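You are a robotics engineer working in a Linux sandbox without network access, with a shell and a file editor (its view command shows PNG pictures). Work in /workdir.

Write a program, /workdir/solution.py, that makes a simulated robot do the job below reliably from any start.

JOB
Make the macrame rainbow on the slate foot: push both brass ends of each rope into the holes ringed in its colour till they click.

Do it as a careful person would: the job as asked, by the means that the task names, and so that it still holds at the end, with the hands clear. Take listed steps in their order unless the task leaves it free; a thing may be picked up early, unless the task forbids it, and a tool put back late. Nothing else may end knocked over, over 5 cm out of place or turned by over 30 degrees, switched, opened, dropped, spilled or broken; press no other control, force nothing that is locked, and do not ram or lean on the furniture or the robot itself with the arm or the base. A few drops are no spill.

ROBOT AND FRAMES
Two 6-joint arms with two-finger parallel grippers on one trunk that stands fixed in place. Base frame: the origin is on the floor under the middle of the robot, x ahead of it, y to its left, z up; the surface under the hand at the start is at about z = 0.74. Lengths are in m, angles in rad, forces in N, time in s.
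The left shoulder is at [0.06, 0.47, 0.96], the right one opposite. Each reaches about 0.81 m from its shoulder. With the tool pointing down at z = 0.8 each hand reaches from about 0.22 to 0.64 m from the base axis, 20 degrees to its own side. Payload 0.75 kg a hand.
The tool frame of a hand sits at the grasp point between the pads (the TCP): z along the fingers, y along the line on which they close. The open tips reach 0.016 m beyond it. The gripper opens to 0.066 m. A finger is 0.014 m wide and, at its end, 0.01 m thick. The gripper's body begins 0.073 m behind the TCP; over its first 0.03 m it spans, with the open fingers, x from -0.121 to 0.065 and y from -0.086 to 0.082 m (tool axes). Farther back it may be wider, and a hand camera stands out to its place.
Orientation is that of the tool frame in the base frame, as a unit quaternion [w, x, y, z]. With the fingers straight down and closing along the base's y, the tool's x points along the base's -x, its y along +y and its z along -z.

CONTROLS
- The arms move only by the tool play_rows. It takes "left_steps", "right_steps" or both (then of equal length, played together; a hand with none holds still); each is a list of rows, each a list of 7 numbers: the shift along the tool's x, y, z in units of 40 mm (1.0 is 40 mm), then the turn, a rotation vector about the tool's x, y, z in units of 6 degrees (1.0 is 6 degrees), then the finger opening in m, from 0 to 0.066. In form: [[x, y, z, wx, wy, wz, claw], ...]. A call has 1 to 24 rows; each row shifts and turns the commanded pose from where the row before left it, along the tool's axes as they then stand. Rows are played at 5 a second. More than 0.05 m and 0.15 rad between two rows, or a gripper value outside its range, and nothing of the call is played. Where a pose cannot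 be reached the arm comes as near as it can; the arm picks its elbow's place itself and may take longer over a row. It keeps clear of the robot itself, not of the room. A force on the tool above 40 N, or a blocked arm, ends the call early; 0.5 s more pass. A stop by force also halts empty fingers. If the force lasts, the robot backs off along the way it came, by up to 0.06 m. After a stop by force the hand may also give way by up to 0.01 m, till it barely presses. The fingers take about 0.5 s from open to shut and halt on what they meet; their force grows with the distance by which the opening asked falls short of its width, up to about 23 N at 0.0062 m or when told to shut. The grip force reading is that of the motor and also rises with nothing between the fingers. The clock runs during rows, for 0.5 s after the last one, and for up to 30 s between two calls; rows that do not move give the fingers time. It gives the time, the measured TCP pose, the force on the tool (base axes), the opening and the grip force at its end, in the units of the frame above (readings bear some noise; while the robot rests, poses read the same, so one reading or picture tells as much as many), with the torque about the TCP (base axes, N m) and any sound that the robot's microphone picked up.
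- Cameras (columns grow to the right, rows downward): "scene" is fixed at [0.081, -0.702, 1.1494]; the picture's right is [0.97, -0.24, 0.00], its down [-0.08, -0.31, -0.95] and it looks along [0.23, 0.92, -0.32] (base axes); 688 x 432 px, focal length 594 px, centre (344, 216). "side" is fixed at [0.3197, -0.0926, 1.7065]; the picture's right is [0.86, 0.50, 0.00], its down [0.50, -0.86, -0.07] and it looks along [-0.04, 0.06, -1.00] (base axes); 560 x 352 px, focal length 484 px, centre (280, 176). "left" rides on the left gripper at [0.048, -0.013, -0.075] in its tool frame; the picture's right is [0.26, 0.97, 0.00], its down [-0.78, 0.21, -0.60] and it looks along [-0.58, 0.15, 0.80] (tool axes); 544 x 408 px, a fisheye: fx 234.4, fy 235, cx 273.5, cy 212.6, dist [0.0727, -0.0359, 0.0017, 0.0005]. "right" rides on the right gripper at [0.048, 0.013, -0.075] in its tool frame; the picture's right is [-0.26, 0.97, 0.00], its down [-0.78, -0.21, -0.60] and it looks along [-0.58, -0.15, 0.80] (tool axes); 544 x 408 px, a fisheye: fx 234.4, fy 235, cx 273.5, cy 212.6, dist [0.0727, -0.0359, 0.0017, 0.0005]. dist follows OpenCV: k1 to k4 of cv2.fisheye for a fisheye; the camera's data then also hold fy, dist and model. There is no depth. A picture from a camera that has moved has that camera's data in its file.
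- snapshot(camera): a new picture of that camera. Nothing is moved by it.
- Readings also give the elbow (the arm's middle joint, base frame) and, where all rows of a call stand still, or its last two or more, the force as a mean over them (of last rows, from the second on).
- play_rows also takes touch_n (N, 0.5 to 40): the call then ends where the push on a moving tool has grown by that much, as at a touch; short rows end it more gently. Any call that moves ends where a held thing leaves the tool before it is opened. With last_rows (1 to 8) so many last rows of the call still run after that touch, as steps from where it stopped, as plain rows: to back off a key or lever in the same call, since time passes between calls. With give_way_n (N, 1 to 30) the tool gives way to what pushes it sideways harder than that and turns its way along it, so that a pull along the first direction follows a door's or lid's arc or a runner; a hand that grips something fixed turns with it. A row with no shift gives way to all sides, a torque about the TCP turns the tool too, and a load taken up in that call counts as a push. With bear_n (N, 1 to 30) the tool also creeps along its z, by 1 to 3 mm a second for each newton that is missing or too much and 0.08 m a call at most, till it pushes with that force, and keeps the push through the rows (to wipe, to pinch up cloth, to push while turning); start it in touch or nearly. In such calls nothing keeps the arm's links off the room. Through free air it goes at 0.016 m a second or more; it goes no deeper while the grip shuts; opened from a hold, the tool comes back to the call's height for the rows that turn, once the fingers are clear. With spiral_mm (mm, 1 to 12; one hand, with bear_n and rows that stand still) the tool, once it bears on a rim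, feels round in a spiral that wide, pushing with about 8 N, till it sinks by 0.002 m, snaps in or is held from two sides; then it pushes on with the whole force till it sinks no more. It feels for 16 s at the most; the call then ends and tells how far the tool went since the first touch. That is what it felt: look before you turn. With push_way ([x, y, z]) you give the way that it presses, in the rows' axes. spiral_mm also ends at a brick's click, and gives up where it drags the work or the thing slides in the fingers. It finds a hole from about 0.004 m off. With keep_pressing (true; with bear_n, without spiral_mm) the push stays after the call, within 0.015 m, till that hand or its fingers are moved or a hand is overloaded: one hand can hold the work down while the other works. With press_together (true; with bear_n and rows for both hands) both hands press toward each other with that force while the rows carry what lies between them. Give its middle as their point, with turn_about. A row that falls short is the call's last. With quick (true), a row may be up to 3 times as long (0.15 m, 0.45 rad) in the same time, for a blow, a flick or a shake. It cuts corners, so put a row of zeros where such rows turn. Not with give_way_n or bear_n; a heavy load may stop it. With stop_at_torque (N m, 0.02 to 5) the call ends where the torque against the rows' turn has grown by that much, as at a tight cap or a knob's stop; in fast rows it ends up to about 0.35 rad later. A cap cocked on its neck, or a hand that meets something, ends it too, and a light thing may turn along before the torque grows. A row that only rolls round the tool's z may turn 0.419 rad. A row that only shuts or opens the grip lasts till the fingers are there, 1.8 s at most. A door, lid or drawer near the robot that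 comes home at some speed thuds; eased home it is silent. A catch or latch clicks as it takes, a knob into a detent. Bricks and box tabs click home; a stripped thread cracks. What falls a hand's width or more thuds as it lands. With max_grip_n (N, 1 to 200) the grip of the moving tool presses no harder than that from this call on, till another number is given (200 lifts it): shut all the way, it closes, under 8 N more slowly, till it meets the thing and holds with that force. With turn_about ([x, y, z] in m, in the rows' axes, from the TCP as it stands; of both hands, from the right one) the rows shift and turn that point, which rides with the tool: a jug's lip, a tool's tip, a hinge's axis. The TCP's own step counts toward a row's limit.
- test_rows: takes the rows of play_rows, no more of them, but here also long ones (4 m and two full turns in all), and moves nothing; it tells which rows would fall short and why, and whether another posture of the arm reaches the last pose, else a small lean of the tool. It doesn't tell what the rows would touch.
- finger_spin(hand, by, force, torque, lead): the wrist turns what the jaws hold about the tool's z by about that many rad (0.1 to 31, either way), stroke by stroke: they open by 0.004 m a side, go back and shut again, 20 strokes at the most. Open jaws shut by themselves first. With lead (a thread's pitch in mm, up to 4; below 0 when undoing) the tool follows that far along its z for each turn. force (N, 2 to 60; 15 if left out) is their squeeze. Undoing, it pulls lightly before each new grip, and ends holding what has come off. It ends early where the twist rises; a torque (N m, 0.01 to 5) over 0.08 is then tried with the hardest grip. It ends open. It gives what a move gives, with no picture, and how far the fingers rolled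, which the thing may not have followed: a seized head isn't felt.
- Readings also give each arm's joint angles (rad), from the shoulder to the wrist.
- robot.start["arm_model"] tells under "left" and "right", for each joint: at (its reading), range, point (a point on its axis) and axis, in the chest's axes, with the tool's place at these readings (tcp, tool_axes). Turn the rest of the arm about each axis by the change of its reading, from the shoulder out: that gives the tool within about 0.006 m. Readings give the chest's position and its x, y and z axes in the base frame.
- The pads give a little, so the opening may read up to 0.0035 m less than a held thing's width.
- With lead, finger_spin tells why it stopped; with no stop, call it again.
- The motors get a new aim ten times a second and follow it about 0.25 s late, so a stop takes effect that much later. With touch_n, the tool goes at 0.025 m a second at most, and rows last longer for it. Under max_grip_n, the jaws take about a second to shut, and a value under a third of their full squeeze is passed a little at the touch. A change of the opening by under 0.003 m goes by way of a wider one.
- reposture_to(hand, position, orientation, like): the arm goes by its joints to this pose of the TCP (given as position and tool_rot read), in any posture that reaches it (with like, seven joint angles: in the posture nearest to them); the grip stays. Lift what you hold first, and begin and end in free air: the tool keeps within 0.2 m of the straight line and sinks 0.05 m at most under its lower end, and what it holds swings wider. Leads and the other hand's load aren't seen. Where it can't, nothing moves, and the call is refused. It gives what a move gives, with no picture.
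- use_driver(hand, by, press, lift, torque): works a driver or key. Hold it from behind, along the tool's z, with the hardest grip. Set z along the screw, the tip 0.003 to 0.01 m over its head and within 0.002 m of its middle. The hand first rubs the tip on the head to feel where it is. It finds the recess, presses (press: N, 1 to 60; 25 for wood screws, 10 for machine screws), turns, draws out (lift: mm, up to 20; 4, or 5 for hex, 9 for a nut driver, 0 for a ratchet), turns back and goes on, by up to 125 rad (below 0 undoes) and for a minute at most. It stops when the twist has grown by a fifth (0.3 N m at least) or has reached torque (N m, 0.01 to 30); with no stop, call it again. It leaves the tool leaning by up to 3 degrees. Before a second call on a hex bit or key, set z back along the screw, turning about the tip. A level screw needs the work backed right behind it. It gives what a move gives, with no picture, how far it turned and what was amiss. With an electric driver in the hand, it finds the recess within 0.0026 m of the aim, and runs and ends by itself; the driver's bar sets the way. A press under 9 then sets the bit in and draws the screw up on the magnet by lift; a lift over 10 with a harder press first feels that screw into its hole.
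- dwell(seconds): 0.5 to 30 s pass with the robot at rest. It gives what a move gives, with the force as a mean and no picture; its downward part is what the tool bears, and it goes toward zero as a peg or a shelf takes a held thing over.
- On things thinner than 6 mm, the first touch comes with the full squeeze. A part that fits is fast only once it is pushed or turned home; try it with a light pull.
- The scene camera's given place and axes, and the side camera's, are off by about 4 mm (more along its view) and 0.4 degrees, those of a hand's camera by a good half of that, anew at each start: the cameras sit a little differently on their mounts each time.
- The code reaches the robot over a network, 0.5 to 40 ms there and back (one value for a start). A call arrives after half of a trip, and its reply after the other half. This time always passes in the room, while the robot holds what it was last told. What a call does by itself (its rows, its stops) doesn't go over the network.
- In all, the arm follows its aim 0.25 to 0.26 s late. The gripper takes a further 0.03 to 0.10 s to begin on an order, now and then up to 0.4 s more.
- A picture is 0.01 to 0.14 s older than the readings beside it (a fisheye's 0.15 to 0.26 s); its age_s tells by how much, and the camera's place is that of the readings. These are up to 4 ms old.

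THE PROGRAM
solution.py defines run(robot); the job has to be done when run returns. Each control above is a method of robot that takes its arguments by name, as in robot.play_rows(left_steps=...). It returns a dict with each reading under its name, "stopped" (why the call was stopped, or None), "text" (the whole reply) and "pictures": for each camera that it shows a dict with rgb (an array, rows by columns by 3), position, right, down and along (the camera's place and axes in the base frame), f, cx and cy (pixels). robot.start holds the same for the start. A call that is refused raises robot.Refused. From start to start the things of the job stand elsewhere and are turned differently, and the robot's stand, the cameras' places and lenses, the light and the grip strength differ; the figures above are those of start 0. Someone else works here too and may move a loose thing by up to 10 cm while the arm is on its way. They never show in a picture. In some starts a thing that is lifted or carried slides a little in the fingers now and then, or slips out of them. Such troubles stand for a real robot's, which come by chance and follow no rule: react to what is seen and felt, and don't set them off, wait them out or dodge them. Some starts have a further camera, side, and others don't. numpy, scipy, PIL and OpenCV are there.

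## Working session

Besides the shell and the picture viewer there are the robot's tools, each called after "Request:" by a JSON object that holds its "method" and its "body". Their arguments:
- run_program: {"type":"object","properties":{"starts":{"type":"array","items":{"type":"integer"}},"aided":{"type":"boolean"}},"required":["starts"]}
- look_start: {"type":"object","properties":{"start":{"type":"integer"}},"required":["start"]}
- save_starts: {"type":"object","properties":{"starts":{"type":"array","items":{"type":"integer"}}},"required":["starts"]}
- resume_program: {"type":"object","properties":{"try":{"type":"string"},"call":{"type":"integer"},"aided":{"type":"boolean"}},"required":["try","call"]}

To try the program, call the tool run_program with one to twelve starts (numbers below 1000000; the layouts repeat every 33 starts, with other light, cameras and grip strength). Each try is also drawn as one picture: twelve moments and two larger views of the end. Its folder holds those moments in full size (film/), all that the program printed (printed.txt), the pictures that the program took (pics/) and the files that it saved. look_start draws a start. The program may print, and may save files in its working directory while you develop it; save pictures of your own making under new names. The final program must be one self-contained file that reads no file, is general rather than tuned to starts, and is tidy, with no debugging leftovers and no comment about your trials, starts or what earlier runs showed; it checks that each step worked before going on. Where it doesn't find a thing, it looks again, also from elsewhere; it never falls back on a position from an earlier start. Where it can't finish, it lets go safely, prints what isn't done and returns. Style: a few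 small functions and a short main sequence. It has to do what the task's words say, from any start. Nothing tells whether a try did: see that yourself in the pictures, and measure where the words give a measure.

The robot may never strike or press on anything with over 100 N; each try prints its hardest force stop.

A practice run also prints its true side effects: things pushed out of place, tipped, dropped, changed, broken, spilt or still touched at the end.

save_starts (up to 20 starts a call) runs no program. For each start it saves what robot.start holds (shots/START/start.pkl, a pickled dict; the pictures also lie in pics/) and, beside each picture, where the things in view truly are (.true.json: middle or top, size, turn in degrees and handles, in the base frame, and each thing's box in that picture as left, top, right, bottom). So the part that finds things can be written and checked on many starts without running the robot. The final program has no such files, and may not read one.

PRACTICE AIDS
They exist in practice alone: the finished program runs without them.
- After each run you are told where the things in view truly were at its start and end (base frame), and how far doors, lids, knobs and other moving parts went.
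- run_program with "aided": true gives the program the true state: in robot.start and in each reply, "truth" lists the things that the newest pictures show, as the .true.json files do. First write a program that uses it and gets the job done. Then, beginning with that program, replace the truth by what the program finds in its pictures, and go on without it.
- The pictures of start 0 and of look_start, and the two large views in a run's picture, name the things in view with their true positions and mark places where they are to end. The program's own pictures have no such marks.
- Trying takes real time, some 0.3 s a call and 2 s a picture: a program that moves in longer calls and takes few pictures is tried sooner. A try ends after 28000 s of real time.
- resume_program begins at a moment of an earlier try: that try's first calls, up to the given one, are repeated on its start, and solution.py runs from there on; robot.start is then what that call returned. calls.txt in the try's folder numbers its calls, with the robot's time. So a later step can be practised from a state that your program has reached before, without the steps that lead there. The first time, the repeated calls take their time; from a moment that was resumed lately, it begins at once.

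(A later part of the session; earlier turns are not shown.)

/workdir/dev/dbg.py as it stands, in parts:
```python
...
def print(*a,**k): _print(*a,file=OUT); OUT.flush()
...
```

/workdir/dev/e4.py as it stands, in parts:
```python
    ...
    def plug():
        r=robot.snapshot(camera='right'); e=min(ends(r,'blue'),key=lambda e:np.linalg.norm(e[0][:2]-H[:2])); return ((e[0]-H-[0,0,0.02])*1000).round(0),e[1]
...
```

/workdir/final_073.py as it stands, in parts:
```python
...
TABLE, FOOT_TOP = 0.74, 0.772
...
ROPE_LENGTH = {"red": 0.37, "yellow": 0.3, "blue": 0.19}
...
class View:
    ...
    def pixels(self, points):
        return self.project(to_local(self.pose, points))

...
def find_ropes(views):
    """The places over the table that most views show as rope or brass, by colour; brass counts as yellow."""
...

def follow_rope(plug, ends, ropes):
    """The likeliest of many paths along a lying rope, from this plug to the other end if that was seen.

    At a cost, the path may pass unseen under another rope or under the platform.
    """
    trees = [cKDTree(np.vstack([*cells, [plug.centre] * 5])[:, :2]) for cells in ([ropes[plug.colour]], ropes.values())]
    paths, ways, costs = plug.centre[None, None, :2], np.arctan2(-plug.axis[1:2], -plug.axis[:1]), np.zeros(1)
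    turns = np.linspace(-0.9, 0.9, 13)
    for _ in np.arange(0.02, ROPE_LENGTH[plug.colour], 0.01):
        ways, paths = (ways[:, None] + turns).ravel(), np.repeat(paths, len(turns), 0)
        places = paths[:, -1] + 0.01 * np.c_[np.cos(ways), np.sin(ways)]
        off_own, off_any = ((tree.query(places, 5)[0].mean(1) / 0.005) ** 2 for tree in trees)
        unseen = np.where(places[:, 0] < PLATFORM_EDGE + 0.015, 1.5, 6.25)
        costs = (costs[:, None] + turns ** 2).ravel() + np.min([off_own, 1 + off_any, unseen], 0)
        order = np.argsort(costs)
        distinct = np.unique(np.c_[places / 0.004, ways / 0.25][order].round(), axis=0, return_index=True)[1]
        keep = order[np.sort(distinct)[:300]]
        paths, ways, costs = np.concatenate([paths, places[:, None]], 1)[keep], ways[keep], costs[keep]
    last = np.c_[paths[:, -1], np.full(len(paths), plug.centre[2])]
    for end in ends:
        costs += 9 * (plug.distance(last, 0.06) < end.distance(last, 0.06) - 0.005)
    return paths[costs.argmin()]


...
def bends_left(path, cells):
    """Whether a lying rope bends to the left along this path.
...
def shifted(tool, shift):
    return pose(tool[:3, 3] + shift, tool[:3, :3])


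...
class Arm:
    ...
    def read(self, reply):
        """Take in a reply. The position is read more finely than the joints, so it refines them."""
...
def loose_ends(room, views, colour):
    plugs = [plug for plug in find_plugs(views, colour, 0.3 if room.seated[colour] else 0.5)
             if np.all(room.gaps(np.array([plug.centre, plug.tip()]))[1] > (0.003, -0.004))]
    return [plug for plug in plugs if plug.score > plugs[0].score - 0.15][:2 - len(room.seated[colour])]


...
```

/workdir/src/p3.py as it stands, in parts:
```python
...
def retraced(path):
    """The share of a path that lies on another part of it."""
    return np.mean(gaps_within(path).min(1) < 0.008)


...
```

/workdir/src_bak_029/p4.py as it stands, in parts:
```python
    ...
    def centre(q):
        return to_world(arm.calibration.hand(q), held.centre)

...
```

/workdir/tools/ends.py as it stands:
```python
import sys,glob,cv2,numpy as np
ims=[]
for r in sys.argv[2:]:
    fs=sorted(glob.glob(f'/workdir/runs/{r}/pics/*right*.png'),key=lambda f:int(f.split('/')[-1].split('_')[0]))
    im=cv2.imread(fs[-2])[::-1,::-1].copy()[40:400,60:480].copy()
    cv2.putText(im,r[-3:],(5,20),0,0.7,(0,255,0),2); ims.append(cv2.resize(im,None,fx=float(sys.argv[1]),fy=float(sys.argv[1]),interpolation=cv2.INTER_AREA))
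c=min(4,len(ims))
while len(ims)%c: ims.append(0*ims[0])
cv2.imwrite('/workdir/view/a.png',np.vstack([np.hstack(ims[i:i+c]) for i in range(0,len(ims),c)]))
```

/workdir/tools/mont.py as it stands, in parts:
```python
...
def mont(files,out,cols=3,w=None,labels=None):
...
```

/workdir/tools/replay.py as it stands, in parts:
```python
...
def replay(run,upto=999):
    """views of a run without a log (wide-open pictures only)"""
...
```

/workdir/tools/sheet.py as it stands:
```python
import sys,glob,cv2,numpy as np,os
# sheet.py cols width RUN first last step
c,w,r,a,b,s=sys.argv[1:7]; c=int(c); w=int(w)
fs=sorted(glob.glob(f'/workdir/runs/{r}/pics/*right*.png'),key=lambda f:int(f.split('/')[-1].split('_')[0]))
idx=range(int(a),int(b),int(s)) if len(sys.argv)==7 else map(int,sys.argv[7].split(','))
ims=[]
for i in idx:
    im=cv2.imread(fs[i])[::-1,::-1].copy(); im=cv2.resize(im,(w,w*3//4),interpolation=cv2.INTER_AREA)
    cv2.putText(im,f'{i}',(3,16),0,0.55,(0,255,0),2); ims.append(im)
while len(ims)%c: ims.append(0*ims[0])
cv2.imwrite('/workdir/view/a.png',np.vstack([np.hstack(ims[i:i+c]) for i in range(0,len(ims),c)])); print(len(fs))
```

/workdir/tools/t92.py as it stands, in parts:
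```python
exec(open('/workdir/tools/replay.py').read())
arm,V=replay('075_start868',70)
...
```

Request:
{"method": "run_program", "body": {"starts": [901,934,967,894,872,873,874,875,876,877,878,879]}}

```text
start 901: the program ran to its end; ended at 849 s after 694 calls; force stops 0; side effects: none; picture: runs/077_start901/film.png
truly, at the start (base frame, m): blue rope middle [0.343, 0.016, 0.747]; blue rope brass end middle [0.346, 0.081, 0.748], turned -31.0 degrees; blue rope brass end middle [0.382, 0.063, 0.748], turned 155.0 degrees; yellow rope middle [0.289, -0.056, 0.753]; yellow rope brass end middle [0.265, 0.021, 0.748], turned -3.0 degrees; yellow rope brass end middle [0.305, 0.021, 0.748], turned -175.0 degrees; red rope middle [0.221, -0.101, 0.747]; red rope brass end middle [0.19, 0.0, 0.748], turned 9.0 degrees; red rope brass end middle [0.229, 0.004, 0.748], turned -174.0 degrees; rainbow picture card middle [0.518, 0.2, 0.803], turned -87.0 degrees; slate rainbow foot middle [0.461, -0.052, 0.756], turned -90.0 degrees; maroon cord middle [0.616, 0.098, 0.741]; white cord middle [0.616, -0.188, 0.741]
truly, at the end (base frame, m): blue rope middle [0.461, -0.048, 0.838]; blue rope brass end middle [0.46, -0.088, 0.778], turned 11.0 degrees; blue rope brass end middle [0.461, -0.017, 0.778], turned 5.0 degrees; yellow rope middle [0.453, -0.053, 0.857]; yellow rope brass end middle [0.461, 0.011, 0.778], turned 3.0 degrees; yellow rope brass end middle [0.459, -0.116, 0.778], turned 0.0 degrees; red rope middle [0.472, -0.053, 0.877]; red rope brass end middle [0.459, -0.144, 0.778], turned 1.0 degrees; red rope brass end middle [0.462, 0.039, 0.778], turned -27.0 degrees; slate rainbow foot middle [0.46, -0.052, 0.756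], turned -91.0 degrees; white cord middle [0.616, -0.188, 0.741]; rainbow picture card middle [0.518, 0.2, 0.803], turned -87.0 degrees; maroon cord middle [0.616, 0.098, 0.741]
yellow rope: something is in the fingers' way
blue rope: the arm fell short: stopped (right hand): the held thing left the tool; the commanded pose is now the measured one

start 934: the program ran to its end; ended at 711 s after 586 calls; force stops 0; side effects: none; picture: runs/077_start934/film.png
truly, at the start (base frame, m): blue rope middle [0.343, 0.016, 0.747]; blue rope brass end middle [0.346, 0.081, 0.748], turned -31.0 degrees; blue rope brass end middle [0.382, 0.063, 0.748], turned 155.0 degrees; yellow rope middle [0.289, -0.056, 0.753]; yellow rope brass end middle [0.265, 0.021, 0.748], turned -3.0 degrees; yellow rope brass end middle [0.305, 0.021, 0.748], turned -175.0 degrees; red rope middle [0.221, -0.101, 0.747]; red rope brass end middle [0.19, 0.0, 0.748], turned 9.0 degrees; red rope brass end middle [0.229, 0.004, 0.748], turned -174.0 degrees; slate rainbow foot middle [0.461, -0.052, 0.756], turned -90.0 degrees; rainbow picture card middle [0.518, 0.2, 0.803], turned -87.0 degrees; white cord middle [0.616, -0.188, 0.741]; maroon cord middle [0.616, 0.098, 0.741]
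truly, at the end (base frame, m): blue rope middle [0.458, -0.05, 0.838]; blue rope brass end middle [0.457, -0.089, 0.778], turned -2.0 degrees; blue rope brass end middle [0.459, -0.018, 0.778], turned 5.0 degrees; yellow rope middle [0.456, -0.053, 0.858]; yellow rope brass end middle [0.46, 0.01, 0.778], turned -15.0 degrees; yellow rope brass end middle [0.456, -0.117, 0.778], turned -2.0 degrees; red rope middle [0.467, -0.054, 0.877]; red rope brass end middle [0.455, -0.145, 0.778], turned 4.0 degrees; red rope brass end middle [0.461, 0.038, 0.778], turned -18.0 degrees; slate rainbow foot middle [0.458, -0.054, 0.756], turned -92.0 degrees; white cord middle [0.616, -0.188, 0.741]
red rope: the grip is too shallow

start 967: the program ran to its end; ended at 793 s after 647 calls; force stops 0; side effects: none; picture: runs/077_start967/film.png
truly, at the start (base frame, m): blue rope middle [0.343, 0.016, 0.747]; blue rope brass end middle [0.346, 0.081, 0.748], turned -31.0 degrees; blue rope brass end middle [0.382, 0.063, 0.748], turned 155.0 degrees; yellow rope middle [0.289, -0.056, 0.753]; yellow rope brass end middle [0.265, 0.021, 0.748], turned -3.0 degrees; yellow rope brass end middle [0.305, 0.021, 0.748], turned -175.0 degrees; red rope middle [0.221, -0.101, 0.747]; red rope brass end middle [0.19, 0.0, 0.748], turned 9.0 degrees; red rope brass end middle [0.229, 0.004, 0.748], turned -174.0 degrees; rainbow picture card middle [0.518, 0.2, 0.803], turned -87.0 degrees; slate rainbow foot middle [0.461, -0.052, 0.756], turned -90.0 degrees; maroon cord middle [0.616, 0.098, 0.741]
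truly, at the end (base frame, m): blue rope middle [0.459, -0.049, 0.838]; blue rope brass end middle [0.458, -0.089, 0.778], turned -1.0 degrees; blue rope brass end middle [0.46, -0.018, 0.778], turned 2.0 degrees; yellow rope middle [0.459, -0.052, 0.858]; yellow rope brass end middle [0.461, 0.01, 0.778], turned -15.0 degrees; yellow rope brass end middle [0.458, -0.116, 0.779], turned 0.0 degrees; red rope middle [0.472, -0.053, 0.876]; red rope brass end middle [0.457, -0.145, 0.778], turned 31.0 degrees; red rope brass end middle [0.461, 0.038, 0.778], turned 0.0 degrees; slate rainbow foot middle [0.459, -0.053, 0.756], turned -91.0 degrees
yellow rope: something is in the fingers' way

start 894: the program ran to its end; ended at 1244 s after 992 calls; force stops 0; side effects: none; picture: runs/077_start894/film.png
truly, at the start (base frame, m): blue rope middle [0.361, -0.104, 0.747]; blue rope brass end middle [0.373, -0.042, 0.748], turned -31.0 degrees; blue rope brass end middle [0.408, -0.061, 0.748], turned 152.0 degrees; yellow rope middle [0.273, -0.009, 0.747]; yellow rope brass end middle [0.284, 0.078, 0.748], turned -107.0 degrees; yellow rope brass end middle [0.321, 0.06, 0.748], turned -135.0 degrees; red rope middle [0.249, -0.322, 0.753]; red rope brass end middle [0.338, -0.266, 0.749], turned -9.0 degrees; red rope brass end middle [0.335, -0.325, 0.749], turned 26.0 degrees; rainbow picture card middle [0.431, 0.202, 0.803], turned -104.0 degrees; slate rainbow foot middle [0.504, -0.08, 0.756], turned -95.0 degrees; white cord middle [0.616, -0.238, 0.741]; maroon cord middle [0.616, 0.048, 0.741]; red tea towel middle [0.491, -0.704, 0.756]
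truly, at the end (base frame, m): blue rope middle [0.504, -0.081, 0.838]; blue rope brass end middle [0.5, -0.116, 0.778], turned -4.0 degrees; blue rope brass end middle [0.507, -0.045, 0.778], turned 4.0 degrees; yellow rope middle [0.507, -0.08, 0.857]; yellow rope brass end middle [0.497, -0.143, 0.778], turned -4.0 degrees; yellow rope brass end middle [0.511, -0.017, 0.778], turned -6.0 degrees; red rope middle [0.525, 0.054, 0.843]; red rope brass end middle [0.463, 0.011, 0.754], turned 166.0 degrees; red rope brass end middle [0.514, 0.012, 0.779], turned -144.0 degrees; white cord middle [0.616, -0.238, 0.741]; slate rainbow foot middle [0.504, -0.08, 0.756], turned -96.0 degrees; rainbow picture card middle [0.431, 0.202, 0.803], turned -104.0 degrees
red rope: no loose end can be gripped
red rope: the fingers closed on nothing, or on the wrong thing
red rope: no loose end can be gripped
red rope: no loose end can be gripped
red rope: the fingers closed on nothing, or on the wrong thing
red rope: no loose end can be gripped
red rope: no loose end can be gripped
red rope: something is in the fingers' way
red rope: no loose end can be gripped
red rope: no loose end can be gripped
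red rope: no loose end can be gripped
red rope: no loose end can be gripped
red rope: no loose end can be gripped
red rope: no loose end can be gripped
Not done: 1 end(s) of the red rope are not plugged in.

start 872: the program ran to its end; ended at 733 s after 592 calls; force stops 0; side effects: none; picture: runs/077_start872/film.png
truly, at the start (base frame, m): blue rope middle [0.414, -0.094, 0.747]; blue rope brass end middle [0.367, -0.051, 0.748], turned 28.0 degrees; blue rope brass end middle [0.402, -0.032, 0.748], turned -150.0 degrees; yellow rope middle [0.269, -0.061, 0.747]; yellow rope brass end middle [0.276, 0.023, 0.748], turned -29.0 degrees; yellow rope brass end middle [0.314, 0.01, 0.748], turned 163.0 degrees; red rope middle [0.251, -0.22, 0.747]; red rope brass end middle [0.19, -0.135, 0.748], turned 27.0 degrees; red rope brass end middle [0.226, -0.118, 0.748], turned -156.0 degrees; rainbow picture card middle [0.406, 0.171, 0.803], turned -102.0 degrees; slate rainbow foot middle [0.49, -0.135, 0.756], turned -88.0 degrees; white cord middle [0.616, -0.238, 0.741]; maroon cord middle [0.616, 0.048, 0.741]
truly, at the end (base frame, m): blue rope middle [0.487, -0.138, 0.838]; blue rope brass end middle [0.486, -0.173, 0.778], turned 3.0 degrees; blue rope brass end middle [0.485, -0.102, 0.778], turned 6.0 degrees; yellow rope middle [0.488, -0.136, 0.858]; yellow rope brass end middle [0.487, -0.201, 0.778], turned 1.0 degrees; yellow rope brass end middle [0.485, -0.073, 0.778], turned 3.0 degrees; red rope middle [0.497, -0.137, 0.876]; red rope brass end middle [0.487, -0.229, 0.778], turned 34.0 degrees; red rope brass end middle [0.485, -0.046, 0.778], turned 0.0 degrees; slate rainbow foot middle [0.486, -0.137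, 0.756], turned -89.0 degrees; white cord middle [0.616, -0.238, 0.741]; rainbow picture card middle [0.406, 0.171, 0.803], turned -102.0 degrees
yellow rope: the arm fell short: stopped (right hand): the held thing left the tool; the commanded pose is now the measured one

start 873: the program ran to its end; ended at 617 s after 518 calls; force stops 0; side effects: none; picture: runs/077_start873/film.png
truly, at the start (base frame, m): blue rope middle [0.319, -0.036, 0.747]; blue rope brass end middle [0.335, 0.026, 0.748], turned -127.0 degrees; blue rope brass end middle [0.369, 0.004, 0.748], turned 148.0 degrees; yellow rope middle [0.364, -0.129, 0.76]; yellow rope brass end middle [0.385, -0.202, 0.749], turned -34.0 degrees; yellow rope brass end middle [0.426, -0.184, 0.749], turned -20.0 degrees; red rope middle [0.278, -0.047, 0.758]; red rope brass end middle [0.193, 0.016, 0.748], turned 38.0 degrees; red rope brass end middle [0.223, 0.044, 0.749], turned -4.0 degrees; rainbow picture card middle [0.506, 0.149, 0.803], turned -87.0 degrees; slate rainbow foot middle [0.493, -0.115, 0.756], turned -78.0 degrees; maroon cord middle [0.616, 0.048, 0.741]; white cord middle [0.616, -0.238, 0.741]
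truly, at the end (base frame, m): blue rope middle [0.49, -0.117, 0.838]; blue rope brass end middle [0.495, -0.152, 0.778], turned 10.0 degrees; blue rope brass end middle [0.481, -0.082, 0.778], turned 12.0 degrees; yellow rope middle [0.462, -0.127, 0.847]; yellow rope brass end middle [0.5, -0.18, 0.778], turned -29.0 degrees; yellow rope brass end middle [0.476, -0.055, 0.778], turned 3.0 degrees; red rope middle [0.487, -0.121, 0.875]; red rope brass end middle [0.505, -0.207, 0.779], turned 12.0 degrees; red rope brass end middle [0.471, -0.028, 0.779], turned -21.0 degrees; slate rainbow foot middle [0.488, -0.118, 0.756], turned -79.0 degrees; rainbow picture card middle [0.506, 0.149, 0.803], turned -87.0 degrees; white cord middle [0.616, -0.238, 0.741]

start 874: the program ran to its end; ended at 670 s after 548 calls; force stops 0; side effects: none; picture: runs/077_start874/film.png
truly, at the start (base frame, m): blue rope middle [0.325, -0.173, 0.747]; blue rope brass end middle [0.345, -0.113, 0.748], turned -38.0 degrees; blue rope brass end middle [0.377, -0.136, 0.748], turned 145.0 degrees; yellow rope middle [0.321, -0.066, 0.747]; yellow rope brass end middle [0.347, 0.014, 0.748], turned -41.0 degrees; yellow rope brass end middle [0.381, -0.006, 0.748], turned 152.0 degrees; red rope middle [0.15, -0.105, 0.743]; red rope brass end middle [0.194, -0.01, 0.748], turned -113.0 degrees; red rope brass end middle [0.227, -0.033, 0.748], turned 144.0 degrees; rainbow picture card middle [0.475, 0.198, 0.803], turned -84.0 degrees; slate rainbow foot middle [0.5, -0.063, 0.756], turned -76.0 degrees; maroon cord middle [0.616, 0.048, 0.741]; white cord middle [0.616, -0.238, 0.741]
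truly, at the end (base frame, m): blue rope middle [0.498, -0.064, 0.838]; blue rope brass end middle [0.505, -0.099, 0.778], turned 34.0 degrees; blue rope brass end middle [0.487, -0.03, 0.778], turned 16.0 degrees; yellow rope middle [0.498, -0.066, 0.858]; yellow rope brass end middle [0.512, -0.127, 0.778], turned 14.0 degrees; yellow rope brass end middle [0.481, -0.003, 0.779], turned 14.0 degrees; red rope middle [0.501, -0.064, 0.877]; red rope brass end middle [0.518, -0.153, 0.778], turned 19.0 degrees; red rope brass end middle [0.474, 0.024, 0.778], turned 12.0 degrees; slate rainbow foot middle [0.496, -0.065, 0.756], turned -76.0 degrees; white cord middle [0.616, -0.238, 0.741]; rainbow picture card middle [0.475, 0.198, 0.803], turned -84.0 degrees
red rope: the grip is too shallow

start 875: the program ran to its end; ended at 1088 s after 887 calls; force stops 0; side effects: none; picture: runs/077_start875/film.png
truly, at the start (base frame, m): blue rope middle [0.316, 0.078, 0.747]; blue rope brass end middle [0.315, 0.012, 0.749], turned -35.0 degrees; blue rope brass end middle [0.264, 0.036, 0.748], turned -34.0 degrees; yellow rope middle [0.313, -0.015, 0.747]; yellow rope brass end middle [0.313, 0.068, 0.748], turned -10.0 degrees; yellow rope brass end middle [0.355, 0.06, 0.748], turned -93.0 degrees; red rope middle [0.262, -0.108, 0.747]; red rope brass end middle [0.188, -0.033, 0.748], turned 36.0 degrees; red rope brass end middle [0.221, -0.01, 0.748], turned -148.0 degrees; rainbow picture card middle [0.475, 0.193, 0.803], turned -60.0 degrees; slate rainbow foot middle [0.475, -0.072, 0.756], turned -92.0 degrees; white cord middle [0.616, -0.188, 0.741]; maroon cord middle [0.616, 0.098, 0.741]
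truly, at the end (base frame, m): blue rope middle [0.47, -0.072, 0.838]; blue rope brass end middle [0.47, -0.108, 0.778], turned -9.0 degrees; blue rope brass end middle [0.474, -0.037, 0.778], turned 24.0 degrees; yellow rope middle [0.474, -0.077, 0.857]; yellow rope brass end middle [0.468, -0.136, 0.778], turned -1.0 degrees; yellow rope brass end middle [0.477, -0.009, 0.778], turned -3.0 degrees; red rope middle [0.484, -0.075, 0.876]; red rope brass end middle [0.466, -0.164, 0.778], turned 27.0 degrees; red rope brass end middle [0.479, 0.018, 0.778], turned -4.0 degrees; slate rainbow foot middle [0.472, -0.073, 0.756], turned -94.0 degrees; white cord middle [0.616, -0.188, 0.741]; rainbow picture card middle [0.475, 0.193, 0.803], turned -60.0 degrees
blue rope: no loose end can be gripped
blue rope: the grip is too shallow
blue rope: the pin sticks in its hole

start 876: the program ran to its end; ended at 777 s after 636 calls; force stops 0; side effects: none; picture: runs/077_start876/film.png
truly, at the start (base frame, m): blue rope middle [0.359, -0.081, 0.747]; blue rope brass end middle [0.343, -0.02, 0.748], turned -5.0 degrees; blue rope brass end middle [0.383, -0.022, 0.748], turned 177.0 degrees; yellow rope middle [0.285, -0.161, 0.747]; yellow rope brass end middle [0.265, -0.079, 0.748], turned -12.0 degrees; yellow rope brass end middle [0.305, -0.079, 0.748], turned -177.0 degrees; red rope middle [0.22, -0.063, 0.747]; red rope brass end middle [0.267, 0.027, 0.748], turned -24.0 degrees; red rope brass end middle [0.303, 0.009, 0.748], turned 154.0 degrees; slate rainbow foot middle [0.518, -0.153, 0.756], turned -78.0 degrees; rainbow picture card middle [0.489, 0.143, 0.803], turned -84.0 degrees; white cord middle [0.616, -0.288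, 0.741]
truly, at the end (base frame, m): blue rope middle [0.515, -0.155, 0.838]; blue rope brass end middle [0.521, -0.189, 0.778], turned 11.0 degrees; blue rope brass end middle [0.507, -0.12, 0.778], turned 21.0 degrees; yellow rope middle [0.515, -0.155, 0.858]; yellow rope brass end middle [0.526, -0.217, 0.779], turned 16.0 degrees; yellow rope brass end middle [0.502, -0.092, 0.778], turned 13.0 degrees; red rope middle [0.523, -0.161, 0.876]; red rope brass end middle [0.531, -0.244, 0.778], turned 15.0 degrees; red rope brass end middle [0.497, -0.065, 0.778], turned 9.0 degrees; slate rainbow foot middle [0.514, -0.155, 0.756], turned -79.0 degrees; white cord middle [0.616, -0.288, 0.741]
red rope: out of reach
yellow rope: out of reach
yellow rope: the plug is hidden, or not where it was seen

start 877: the program ran to its end; ended at 680 s after 557 calls; force stops 0; side effects: none; picture: runs/077_start877/film.png
truly, at the start (base frame, m): blue rope middle [0.34, -0.25, 0.747]; blue rope brass end middle [0.358, -0.189, 0.748], turned -36.0 degrees; blue rope brass end middle [0.391, -0.211, 0.748], turned 146.0 degrees; yellow rope middle [0.299, -0.061, 0.747]; yellow rope brass end middle [0.28, 0.023, 0.748], turned -2.0 degrees; yellow rope brass end middle [0.319, 0.021, 0.748], turned 180.0 degrees; red rope middle [0.219, -0.146, 0.747]; red rope brass end middle [0.219, -0.04, 0.748], turned -9.0 degrees; red rope brass end middle [0.258, -0.048, 0.748], turned 169.0 degrees; rainbow picture card middle [0.454, 0.145, 0.803], turned -120.0 degrees; slate rainbow foot middle [0.487, -0.148, 0.756], turned -96.0 degrees; maroon cord middle [0.616, -0.002, 0.741]; white cord middle [0.616, -0.288, 0.741]
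truly, at the end (base frame, m): blue rope middle [0.484, -0.149, 0.838]; blue rope brass end middle [0.479, -0.184, 0.778], turned -8.0 degrees; blue rope brass end middle [0.488, -0.114, 0.778], turned 12.0 degrees; yellow rope middle [0.485, -0.147, 0.858]; yellow rope brass end middle [0.475, -0.212, 0.778], turned -15.0 degrees; yellow rope brass end middle [0.492, -0.086, 0.778], turned -8.0 degrees; red rope middle [0.495, -0.151, 0.876]; red rope brass end middle [0.471, -0.24, 0.778], turned 25.0 degrees; red rope brass end middle [0.495, -0.058, 0.778], turned -1.0 degrees; slate rainbow foot middle [0.483, -0.149, 0.756], turned -98.0 degrees; white cord middle [0.616, -0.288, 0.741]

start 878: the program ran to its end; ended at 540 s after 460 calls; force stops 0; side effects: none; picture: runs/077_start878/film.png
truly, at the start (base frame, m): blue rope middle [0.44, -0.282, 0.747]; blue rope brass end middle [0.398, -0.234, 0.748], turned 21.0 degrees; blue rope brass end middle [0.435, -0.219, 0.748], turned -156.0 degrees; yellow rope middle [0.405, -0.133, 0.747]; yellow rope brass end middle [0.411, -0.049, 0.748], turned -27.0 degrees; yellow rope brass end middle [0.449, -0.061, 0.748], turned 165.0 degrees; red rope middle [0.294, -0.116, 0.747]; red rope brass end middle [0.291, -0.01, 0.748], turned -7.0 degrees; red rope brass end middle [0.33, -0.017, 0.748], turned 170.0 degrees; rainbow picture card middle [0.49, 0.101, 0.803], turned -72.0 degrees; slate rainbow foot middle [0.558, -0.161, 0.756], turned -89.0 degrees; maroon cord middle [0.666, -0.052, 0.741]
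truly, at the end (base frame, m): blue rope middle [0.555, -0.162, 0.838]; blue rope brass end middle [0.554, -0.198, 0.778], turned -12.0 degrees; blue rope brass end middle [0.554, -0.127, 0.778], turned -23.0 degrees; yellow rope middle [0.555, -0.162, 0.858]; yellow rope brass end middle [0.554, -0.226, 0.778], turned 2.0 degrees; yellow rope brass end middle [0.554, -0.099, 0.778], turned 1.0 degrees; red rope middle [0.564, -0.162, 0.876]; red rope brass end middle [0.554, -0.254, 0.778], turned 32.0 degrees; red rope brass end middle [0.554, -0.071, 0.778], turned 1.0 degrees; slate rainbow foot middle [0.554, -0.162, 0.756], turned -90.0 degrees

start 879: the program ran to its end; ended at 670 s after 569 calls; force stops 0; side effects: none; picture: runs/077_start879/film.png
truly, at the start (base frame, m): blue rope middle [0.332, -0.016, 0.747]; blue rope brass end middle [0.328, 0.048, 0.748], turned -149.0 degrees; blue rope brass end middle [0.361, 0.034, 0.748], turned 159.0 degrees; yellow rope middle [0.261, -0.141, 0.747]; yellow rope brass end middle [0.268, -0.062, 0.748], turned -24.0 degrees; yellow rope brass end middle [0.289, -0.062, 0.748], turned 175.0 degrees; red rope middle [0.214, -0.022, 0.747]; red rope brass end middle [0.202, 0.083, 0.748], turned -2.0 degrees; red rope brass end middle [0.241, 0.081, 0.748], turned 175.0 degrees; rainbow picture card middle [0.447, 0.208, 0.803], turned -97.0 degrees; slate rainbow foot middle [0.473, -0.062, 0.756], turned -76.0 degrees; maroon cord middle [0.616, 0.048, 0.741]
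truly, at the end (base frame, m): blue rope middle [0.467, -0.059, 0.836]; blue rope brass end middle [0.476, -0.101, 0.778], turned 15.0 degrees; blue rope brass end middle [0.46, -0.032, 0.778], turned 11.0 degrees; yellow rope middle [0.469, -0.067, 0.858]; yellow rope brass end middle [0.483, -0.128, 0.778], turned 4.0 degrees; yellow rope brass end middle [0.454, -0.004, 0.778], turned 11.0 degrees; red rope middle [0.479, -0.065, 0.877]; red rope brass end middle [0.489, -0.155, 0.778], turned 18.0 degrees; red rope brass end middle [0.448, 0.023, 0.778], turned -12.0 degrees; slate rainbow foot middle [0.468, -0.066, 0.756], turned -77.0 degrees; rainbow picture card middle [0.447, 0.208, 0.803], turned -97.0 degrees
red rope: the arm fell short: stopped in row 7 (right hand): the held thing left the tool; the commanded pose is now the measured one
```

```bash
cd /workdir && cp solution.py final_077.py && cp -r src src_bak_077 && python tools/ends.py 0.9 077_start901 077_start934 077_start967 077_start894 077_start872 077_start873 077_start874 077_start875 077_start876 077_start877 077_start878 077_start879 && cp view/a.png view/b.png && python tools/sheet.py 8 240 077_start894 6 78 1
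```

```text
173
```

View /workdir/view/b.png

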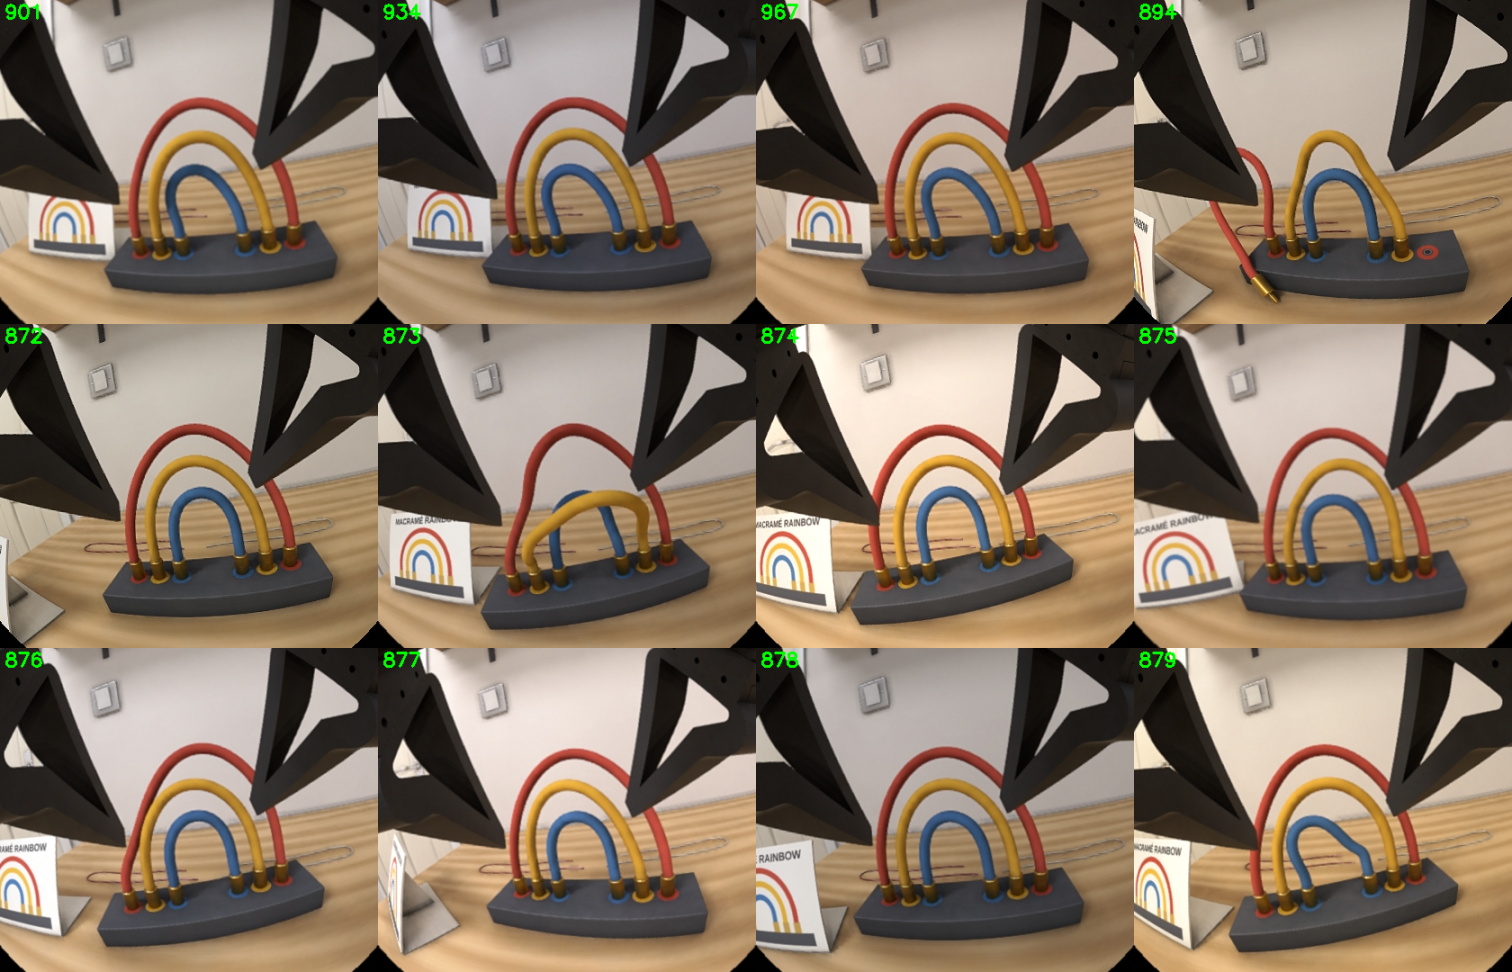

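View /workdir/view/a.png

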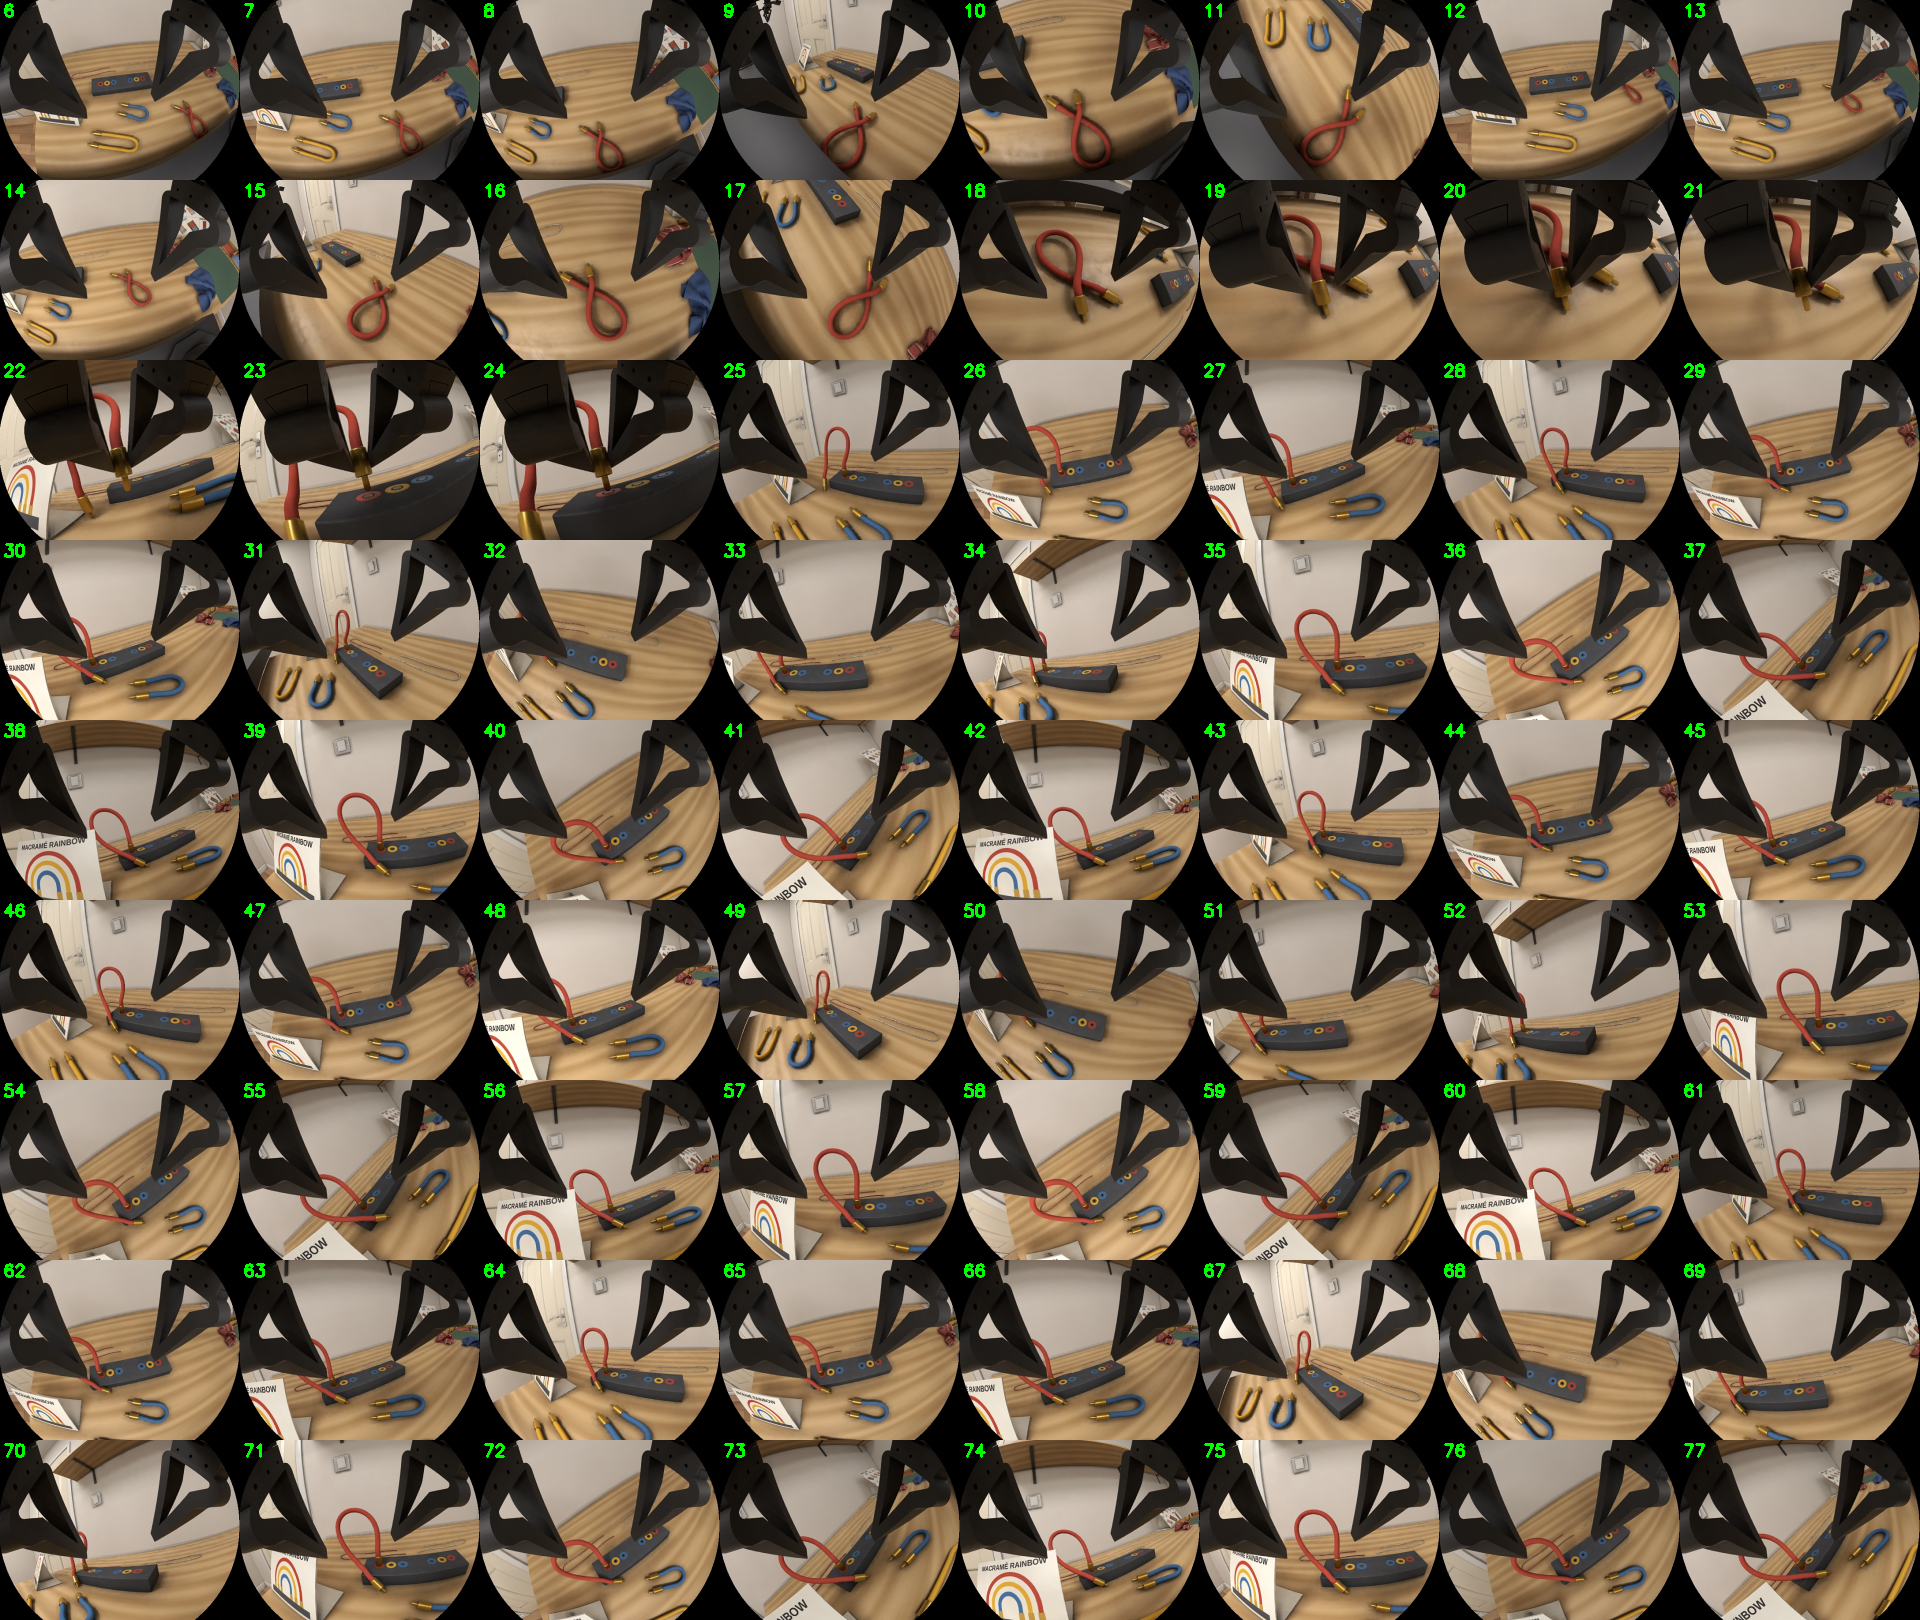

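```bash
cd /workdir && cat > tools/t100.py <<'E'
exec(open('/workdir/tools/replay.py').read())
from multiprocessing import Pool
old={}; exec(open('/workdir/final_073.py').read(),old)
src=open('/workdir/final_077.py').read()
longer={}; exec(src.replace('np.arange(0.02, ROPE_LENGTH[plug.colour], 0.01):\n        ways, paths','np.arange(0, ROPE_LENGTH[plug.colour], 0.01):\n        ways, paths'),longer)
arm,V=replay('077_start894',18)
def one(n):
    rng=np.random.default_rng(n); views=[]; common=rng.normal(0,0.001,3)*(n>0)
    for i in range(12,18):
        if i not in V: continue
        v=copy.copy(V[i]); v.pose=shifted(v.pose,common+rng.normal(0,0.0007,3)*(n>0)); views.append(v)
    ends=loose_ends(arm.room,views,'red'); ropes=find_ropes(views); cells=ropes['red']; s=''
    c=np.mean([p.centre-0.07*p.axis for p in ends],0); t=np.arange(0.11,-0.11,-0.001)
    G=np.r_[c[:2],TABLE+0.009]+t[:,None,None]*X+t[None,:,None]*Y
    f=lambda p:(int((c[1]+0.11-p[1])/0.001),int((c[0]+0.11-p[0])/0.001)); ims=[]
    for e in sorted(ends,key=lambda e:e.centre[1])[:1]:
        for name,fn in (('old',old['follow_rope']),('new',follow_rope),('long',longer['follow_rope'])):
            path=fn(e,ends,ropes); lab='%s %s %.2f n%d'%(name,'L' if bends_left(path,cells) else 'R',retraced(path),len(ends)); s+=lab+' | '
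            W=views[-2]; im=cv2.remap(W.picture['rgb'][...,::-1].copy(),W.pixels(G).astype(np.float32),None,1)
            for k,x in enumerate(path): cv2.circle(im,f(x),2,(0,255,0) if k<len(path)/2 else (255,0,0),-1)
            ims.append((im,lab))
    return s,ims
out=Pool(2).map(one,range(12))
for s,_ in out: print(s)
A=sum((i for _,i in out),[]); mont([a[0] for a in A],'/workdir/view/a.png',9,200,[a[1] for a in A])
E
OMP_NUM_THREADS=1 OPENBLAS_NUM_THREADS=1 timeout 70 python tools/t100.py
```

```text
Traceback (most recent call last):
  File "/workdir/tools/t100.py", line 6, in <module>
    arm,V=replay('077_start894',18)
          ~~~~~~^^^^^^^^^^^^^^^^^^^
  File "<string>", line 5, in replay
FileNotFoundError: [Errno 2] No such file or directory: '/workdir/shots/894/start.pkl'
```

View /workdir/view/a.png

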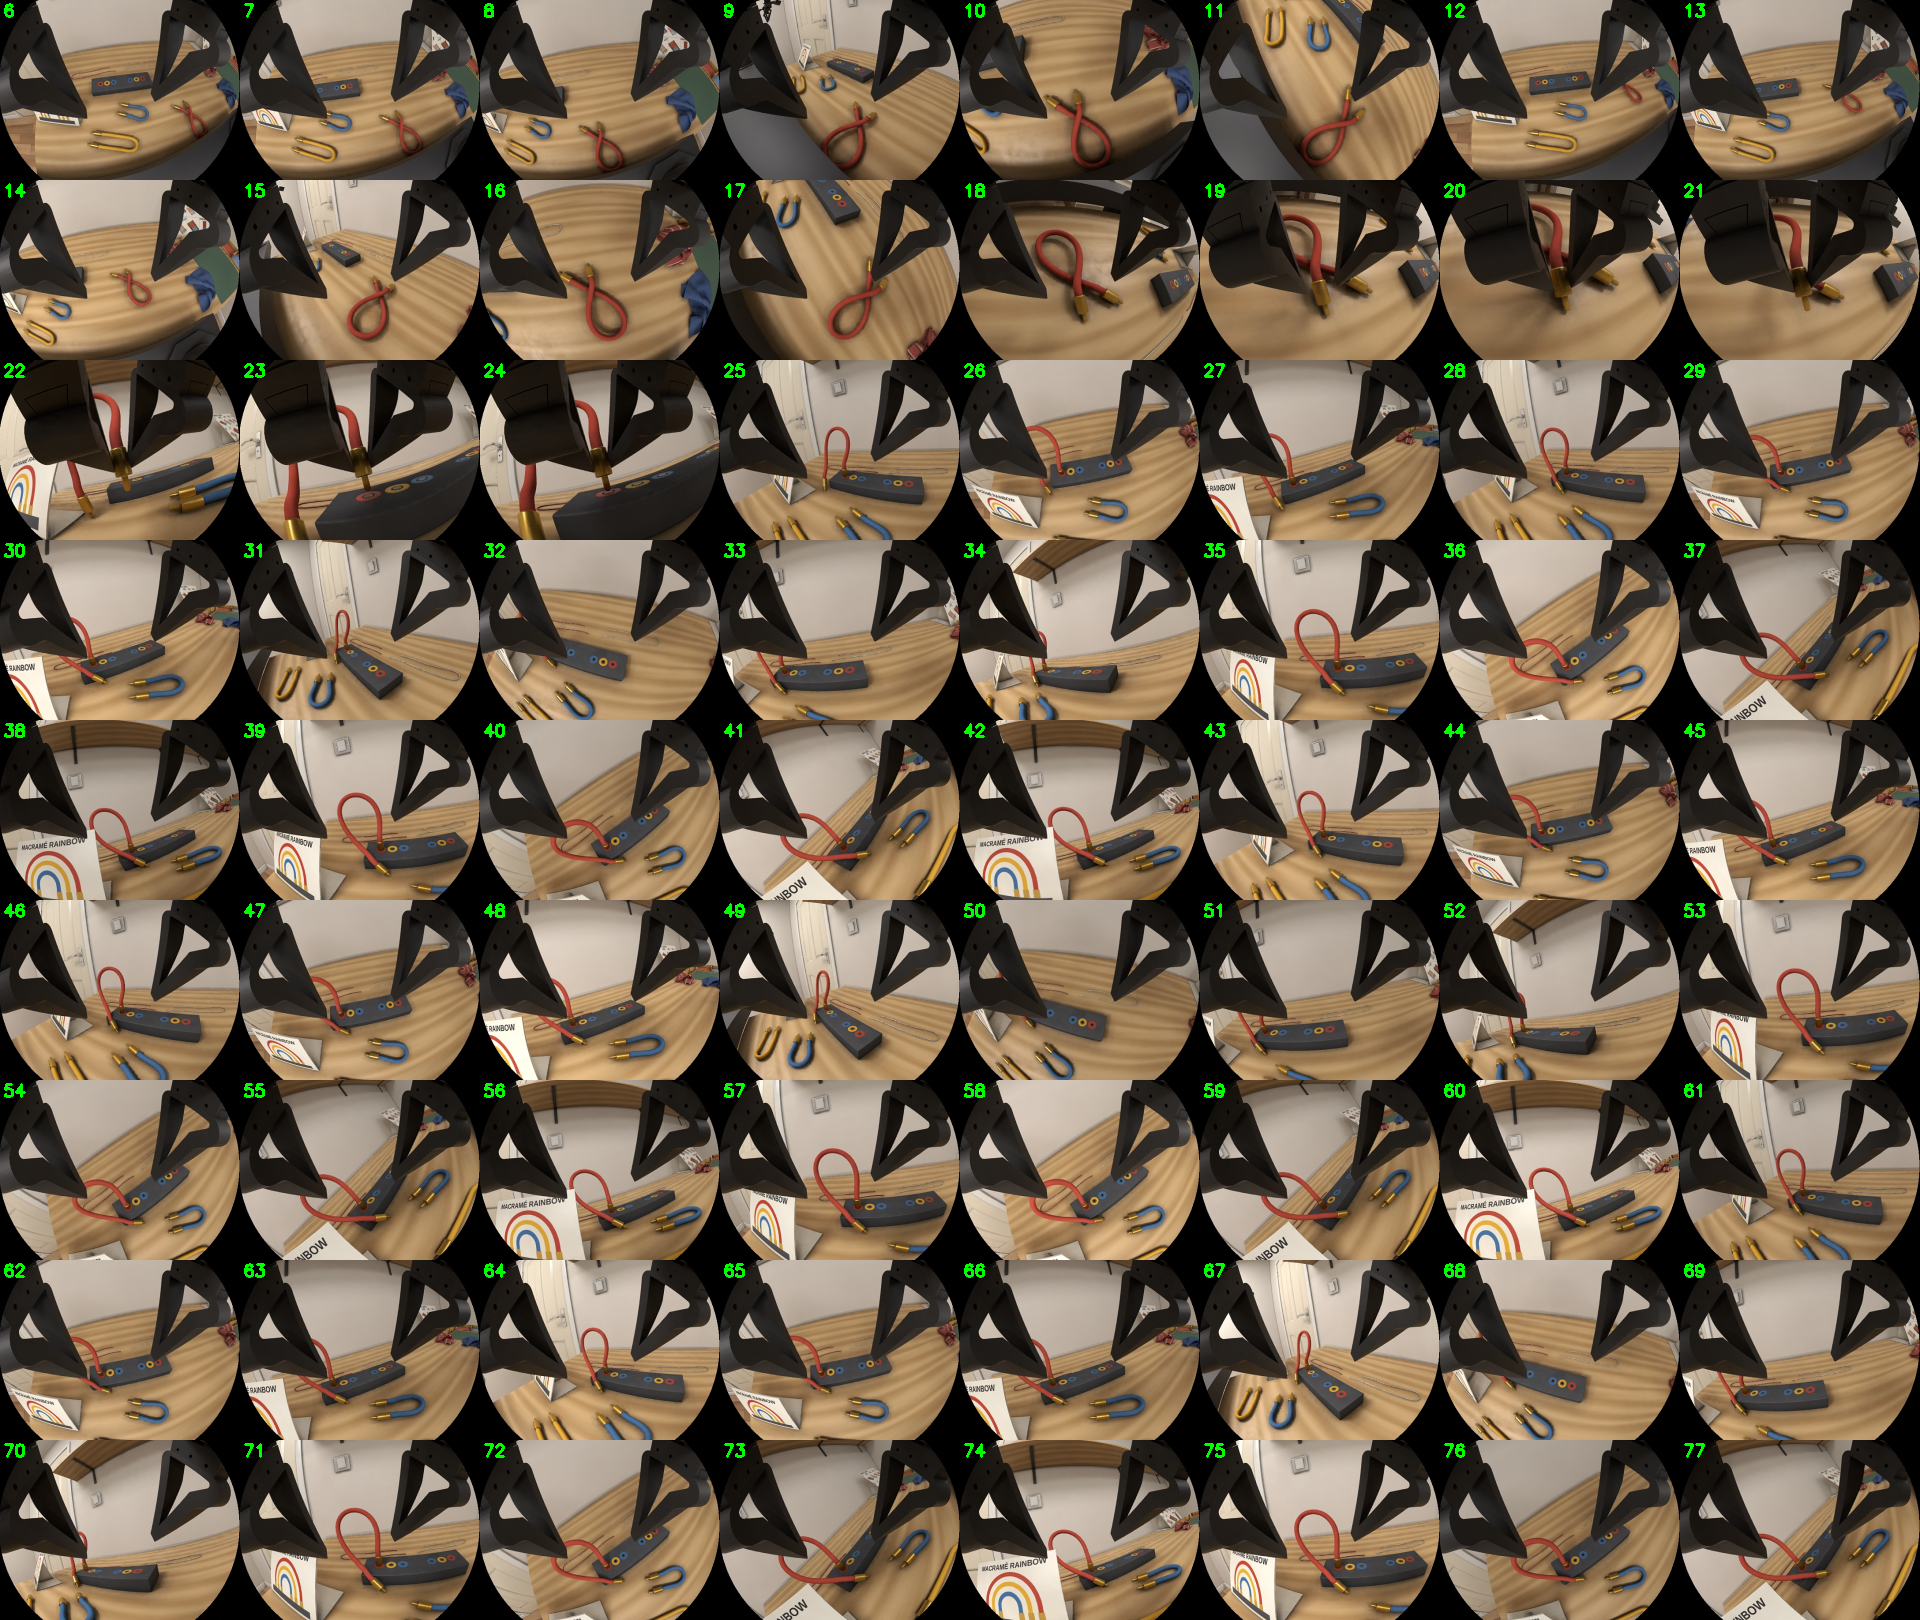

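Request:
{"method": "save_starts", "body": {"starts": [894]}}

```text
shots/894: start.pkl, pics/000_scene.true.json, pics/000_right.true.json, pics/000_left.true.json, pics/000_side.true.json
```

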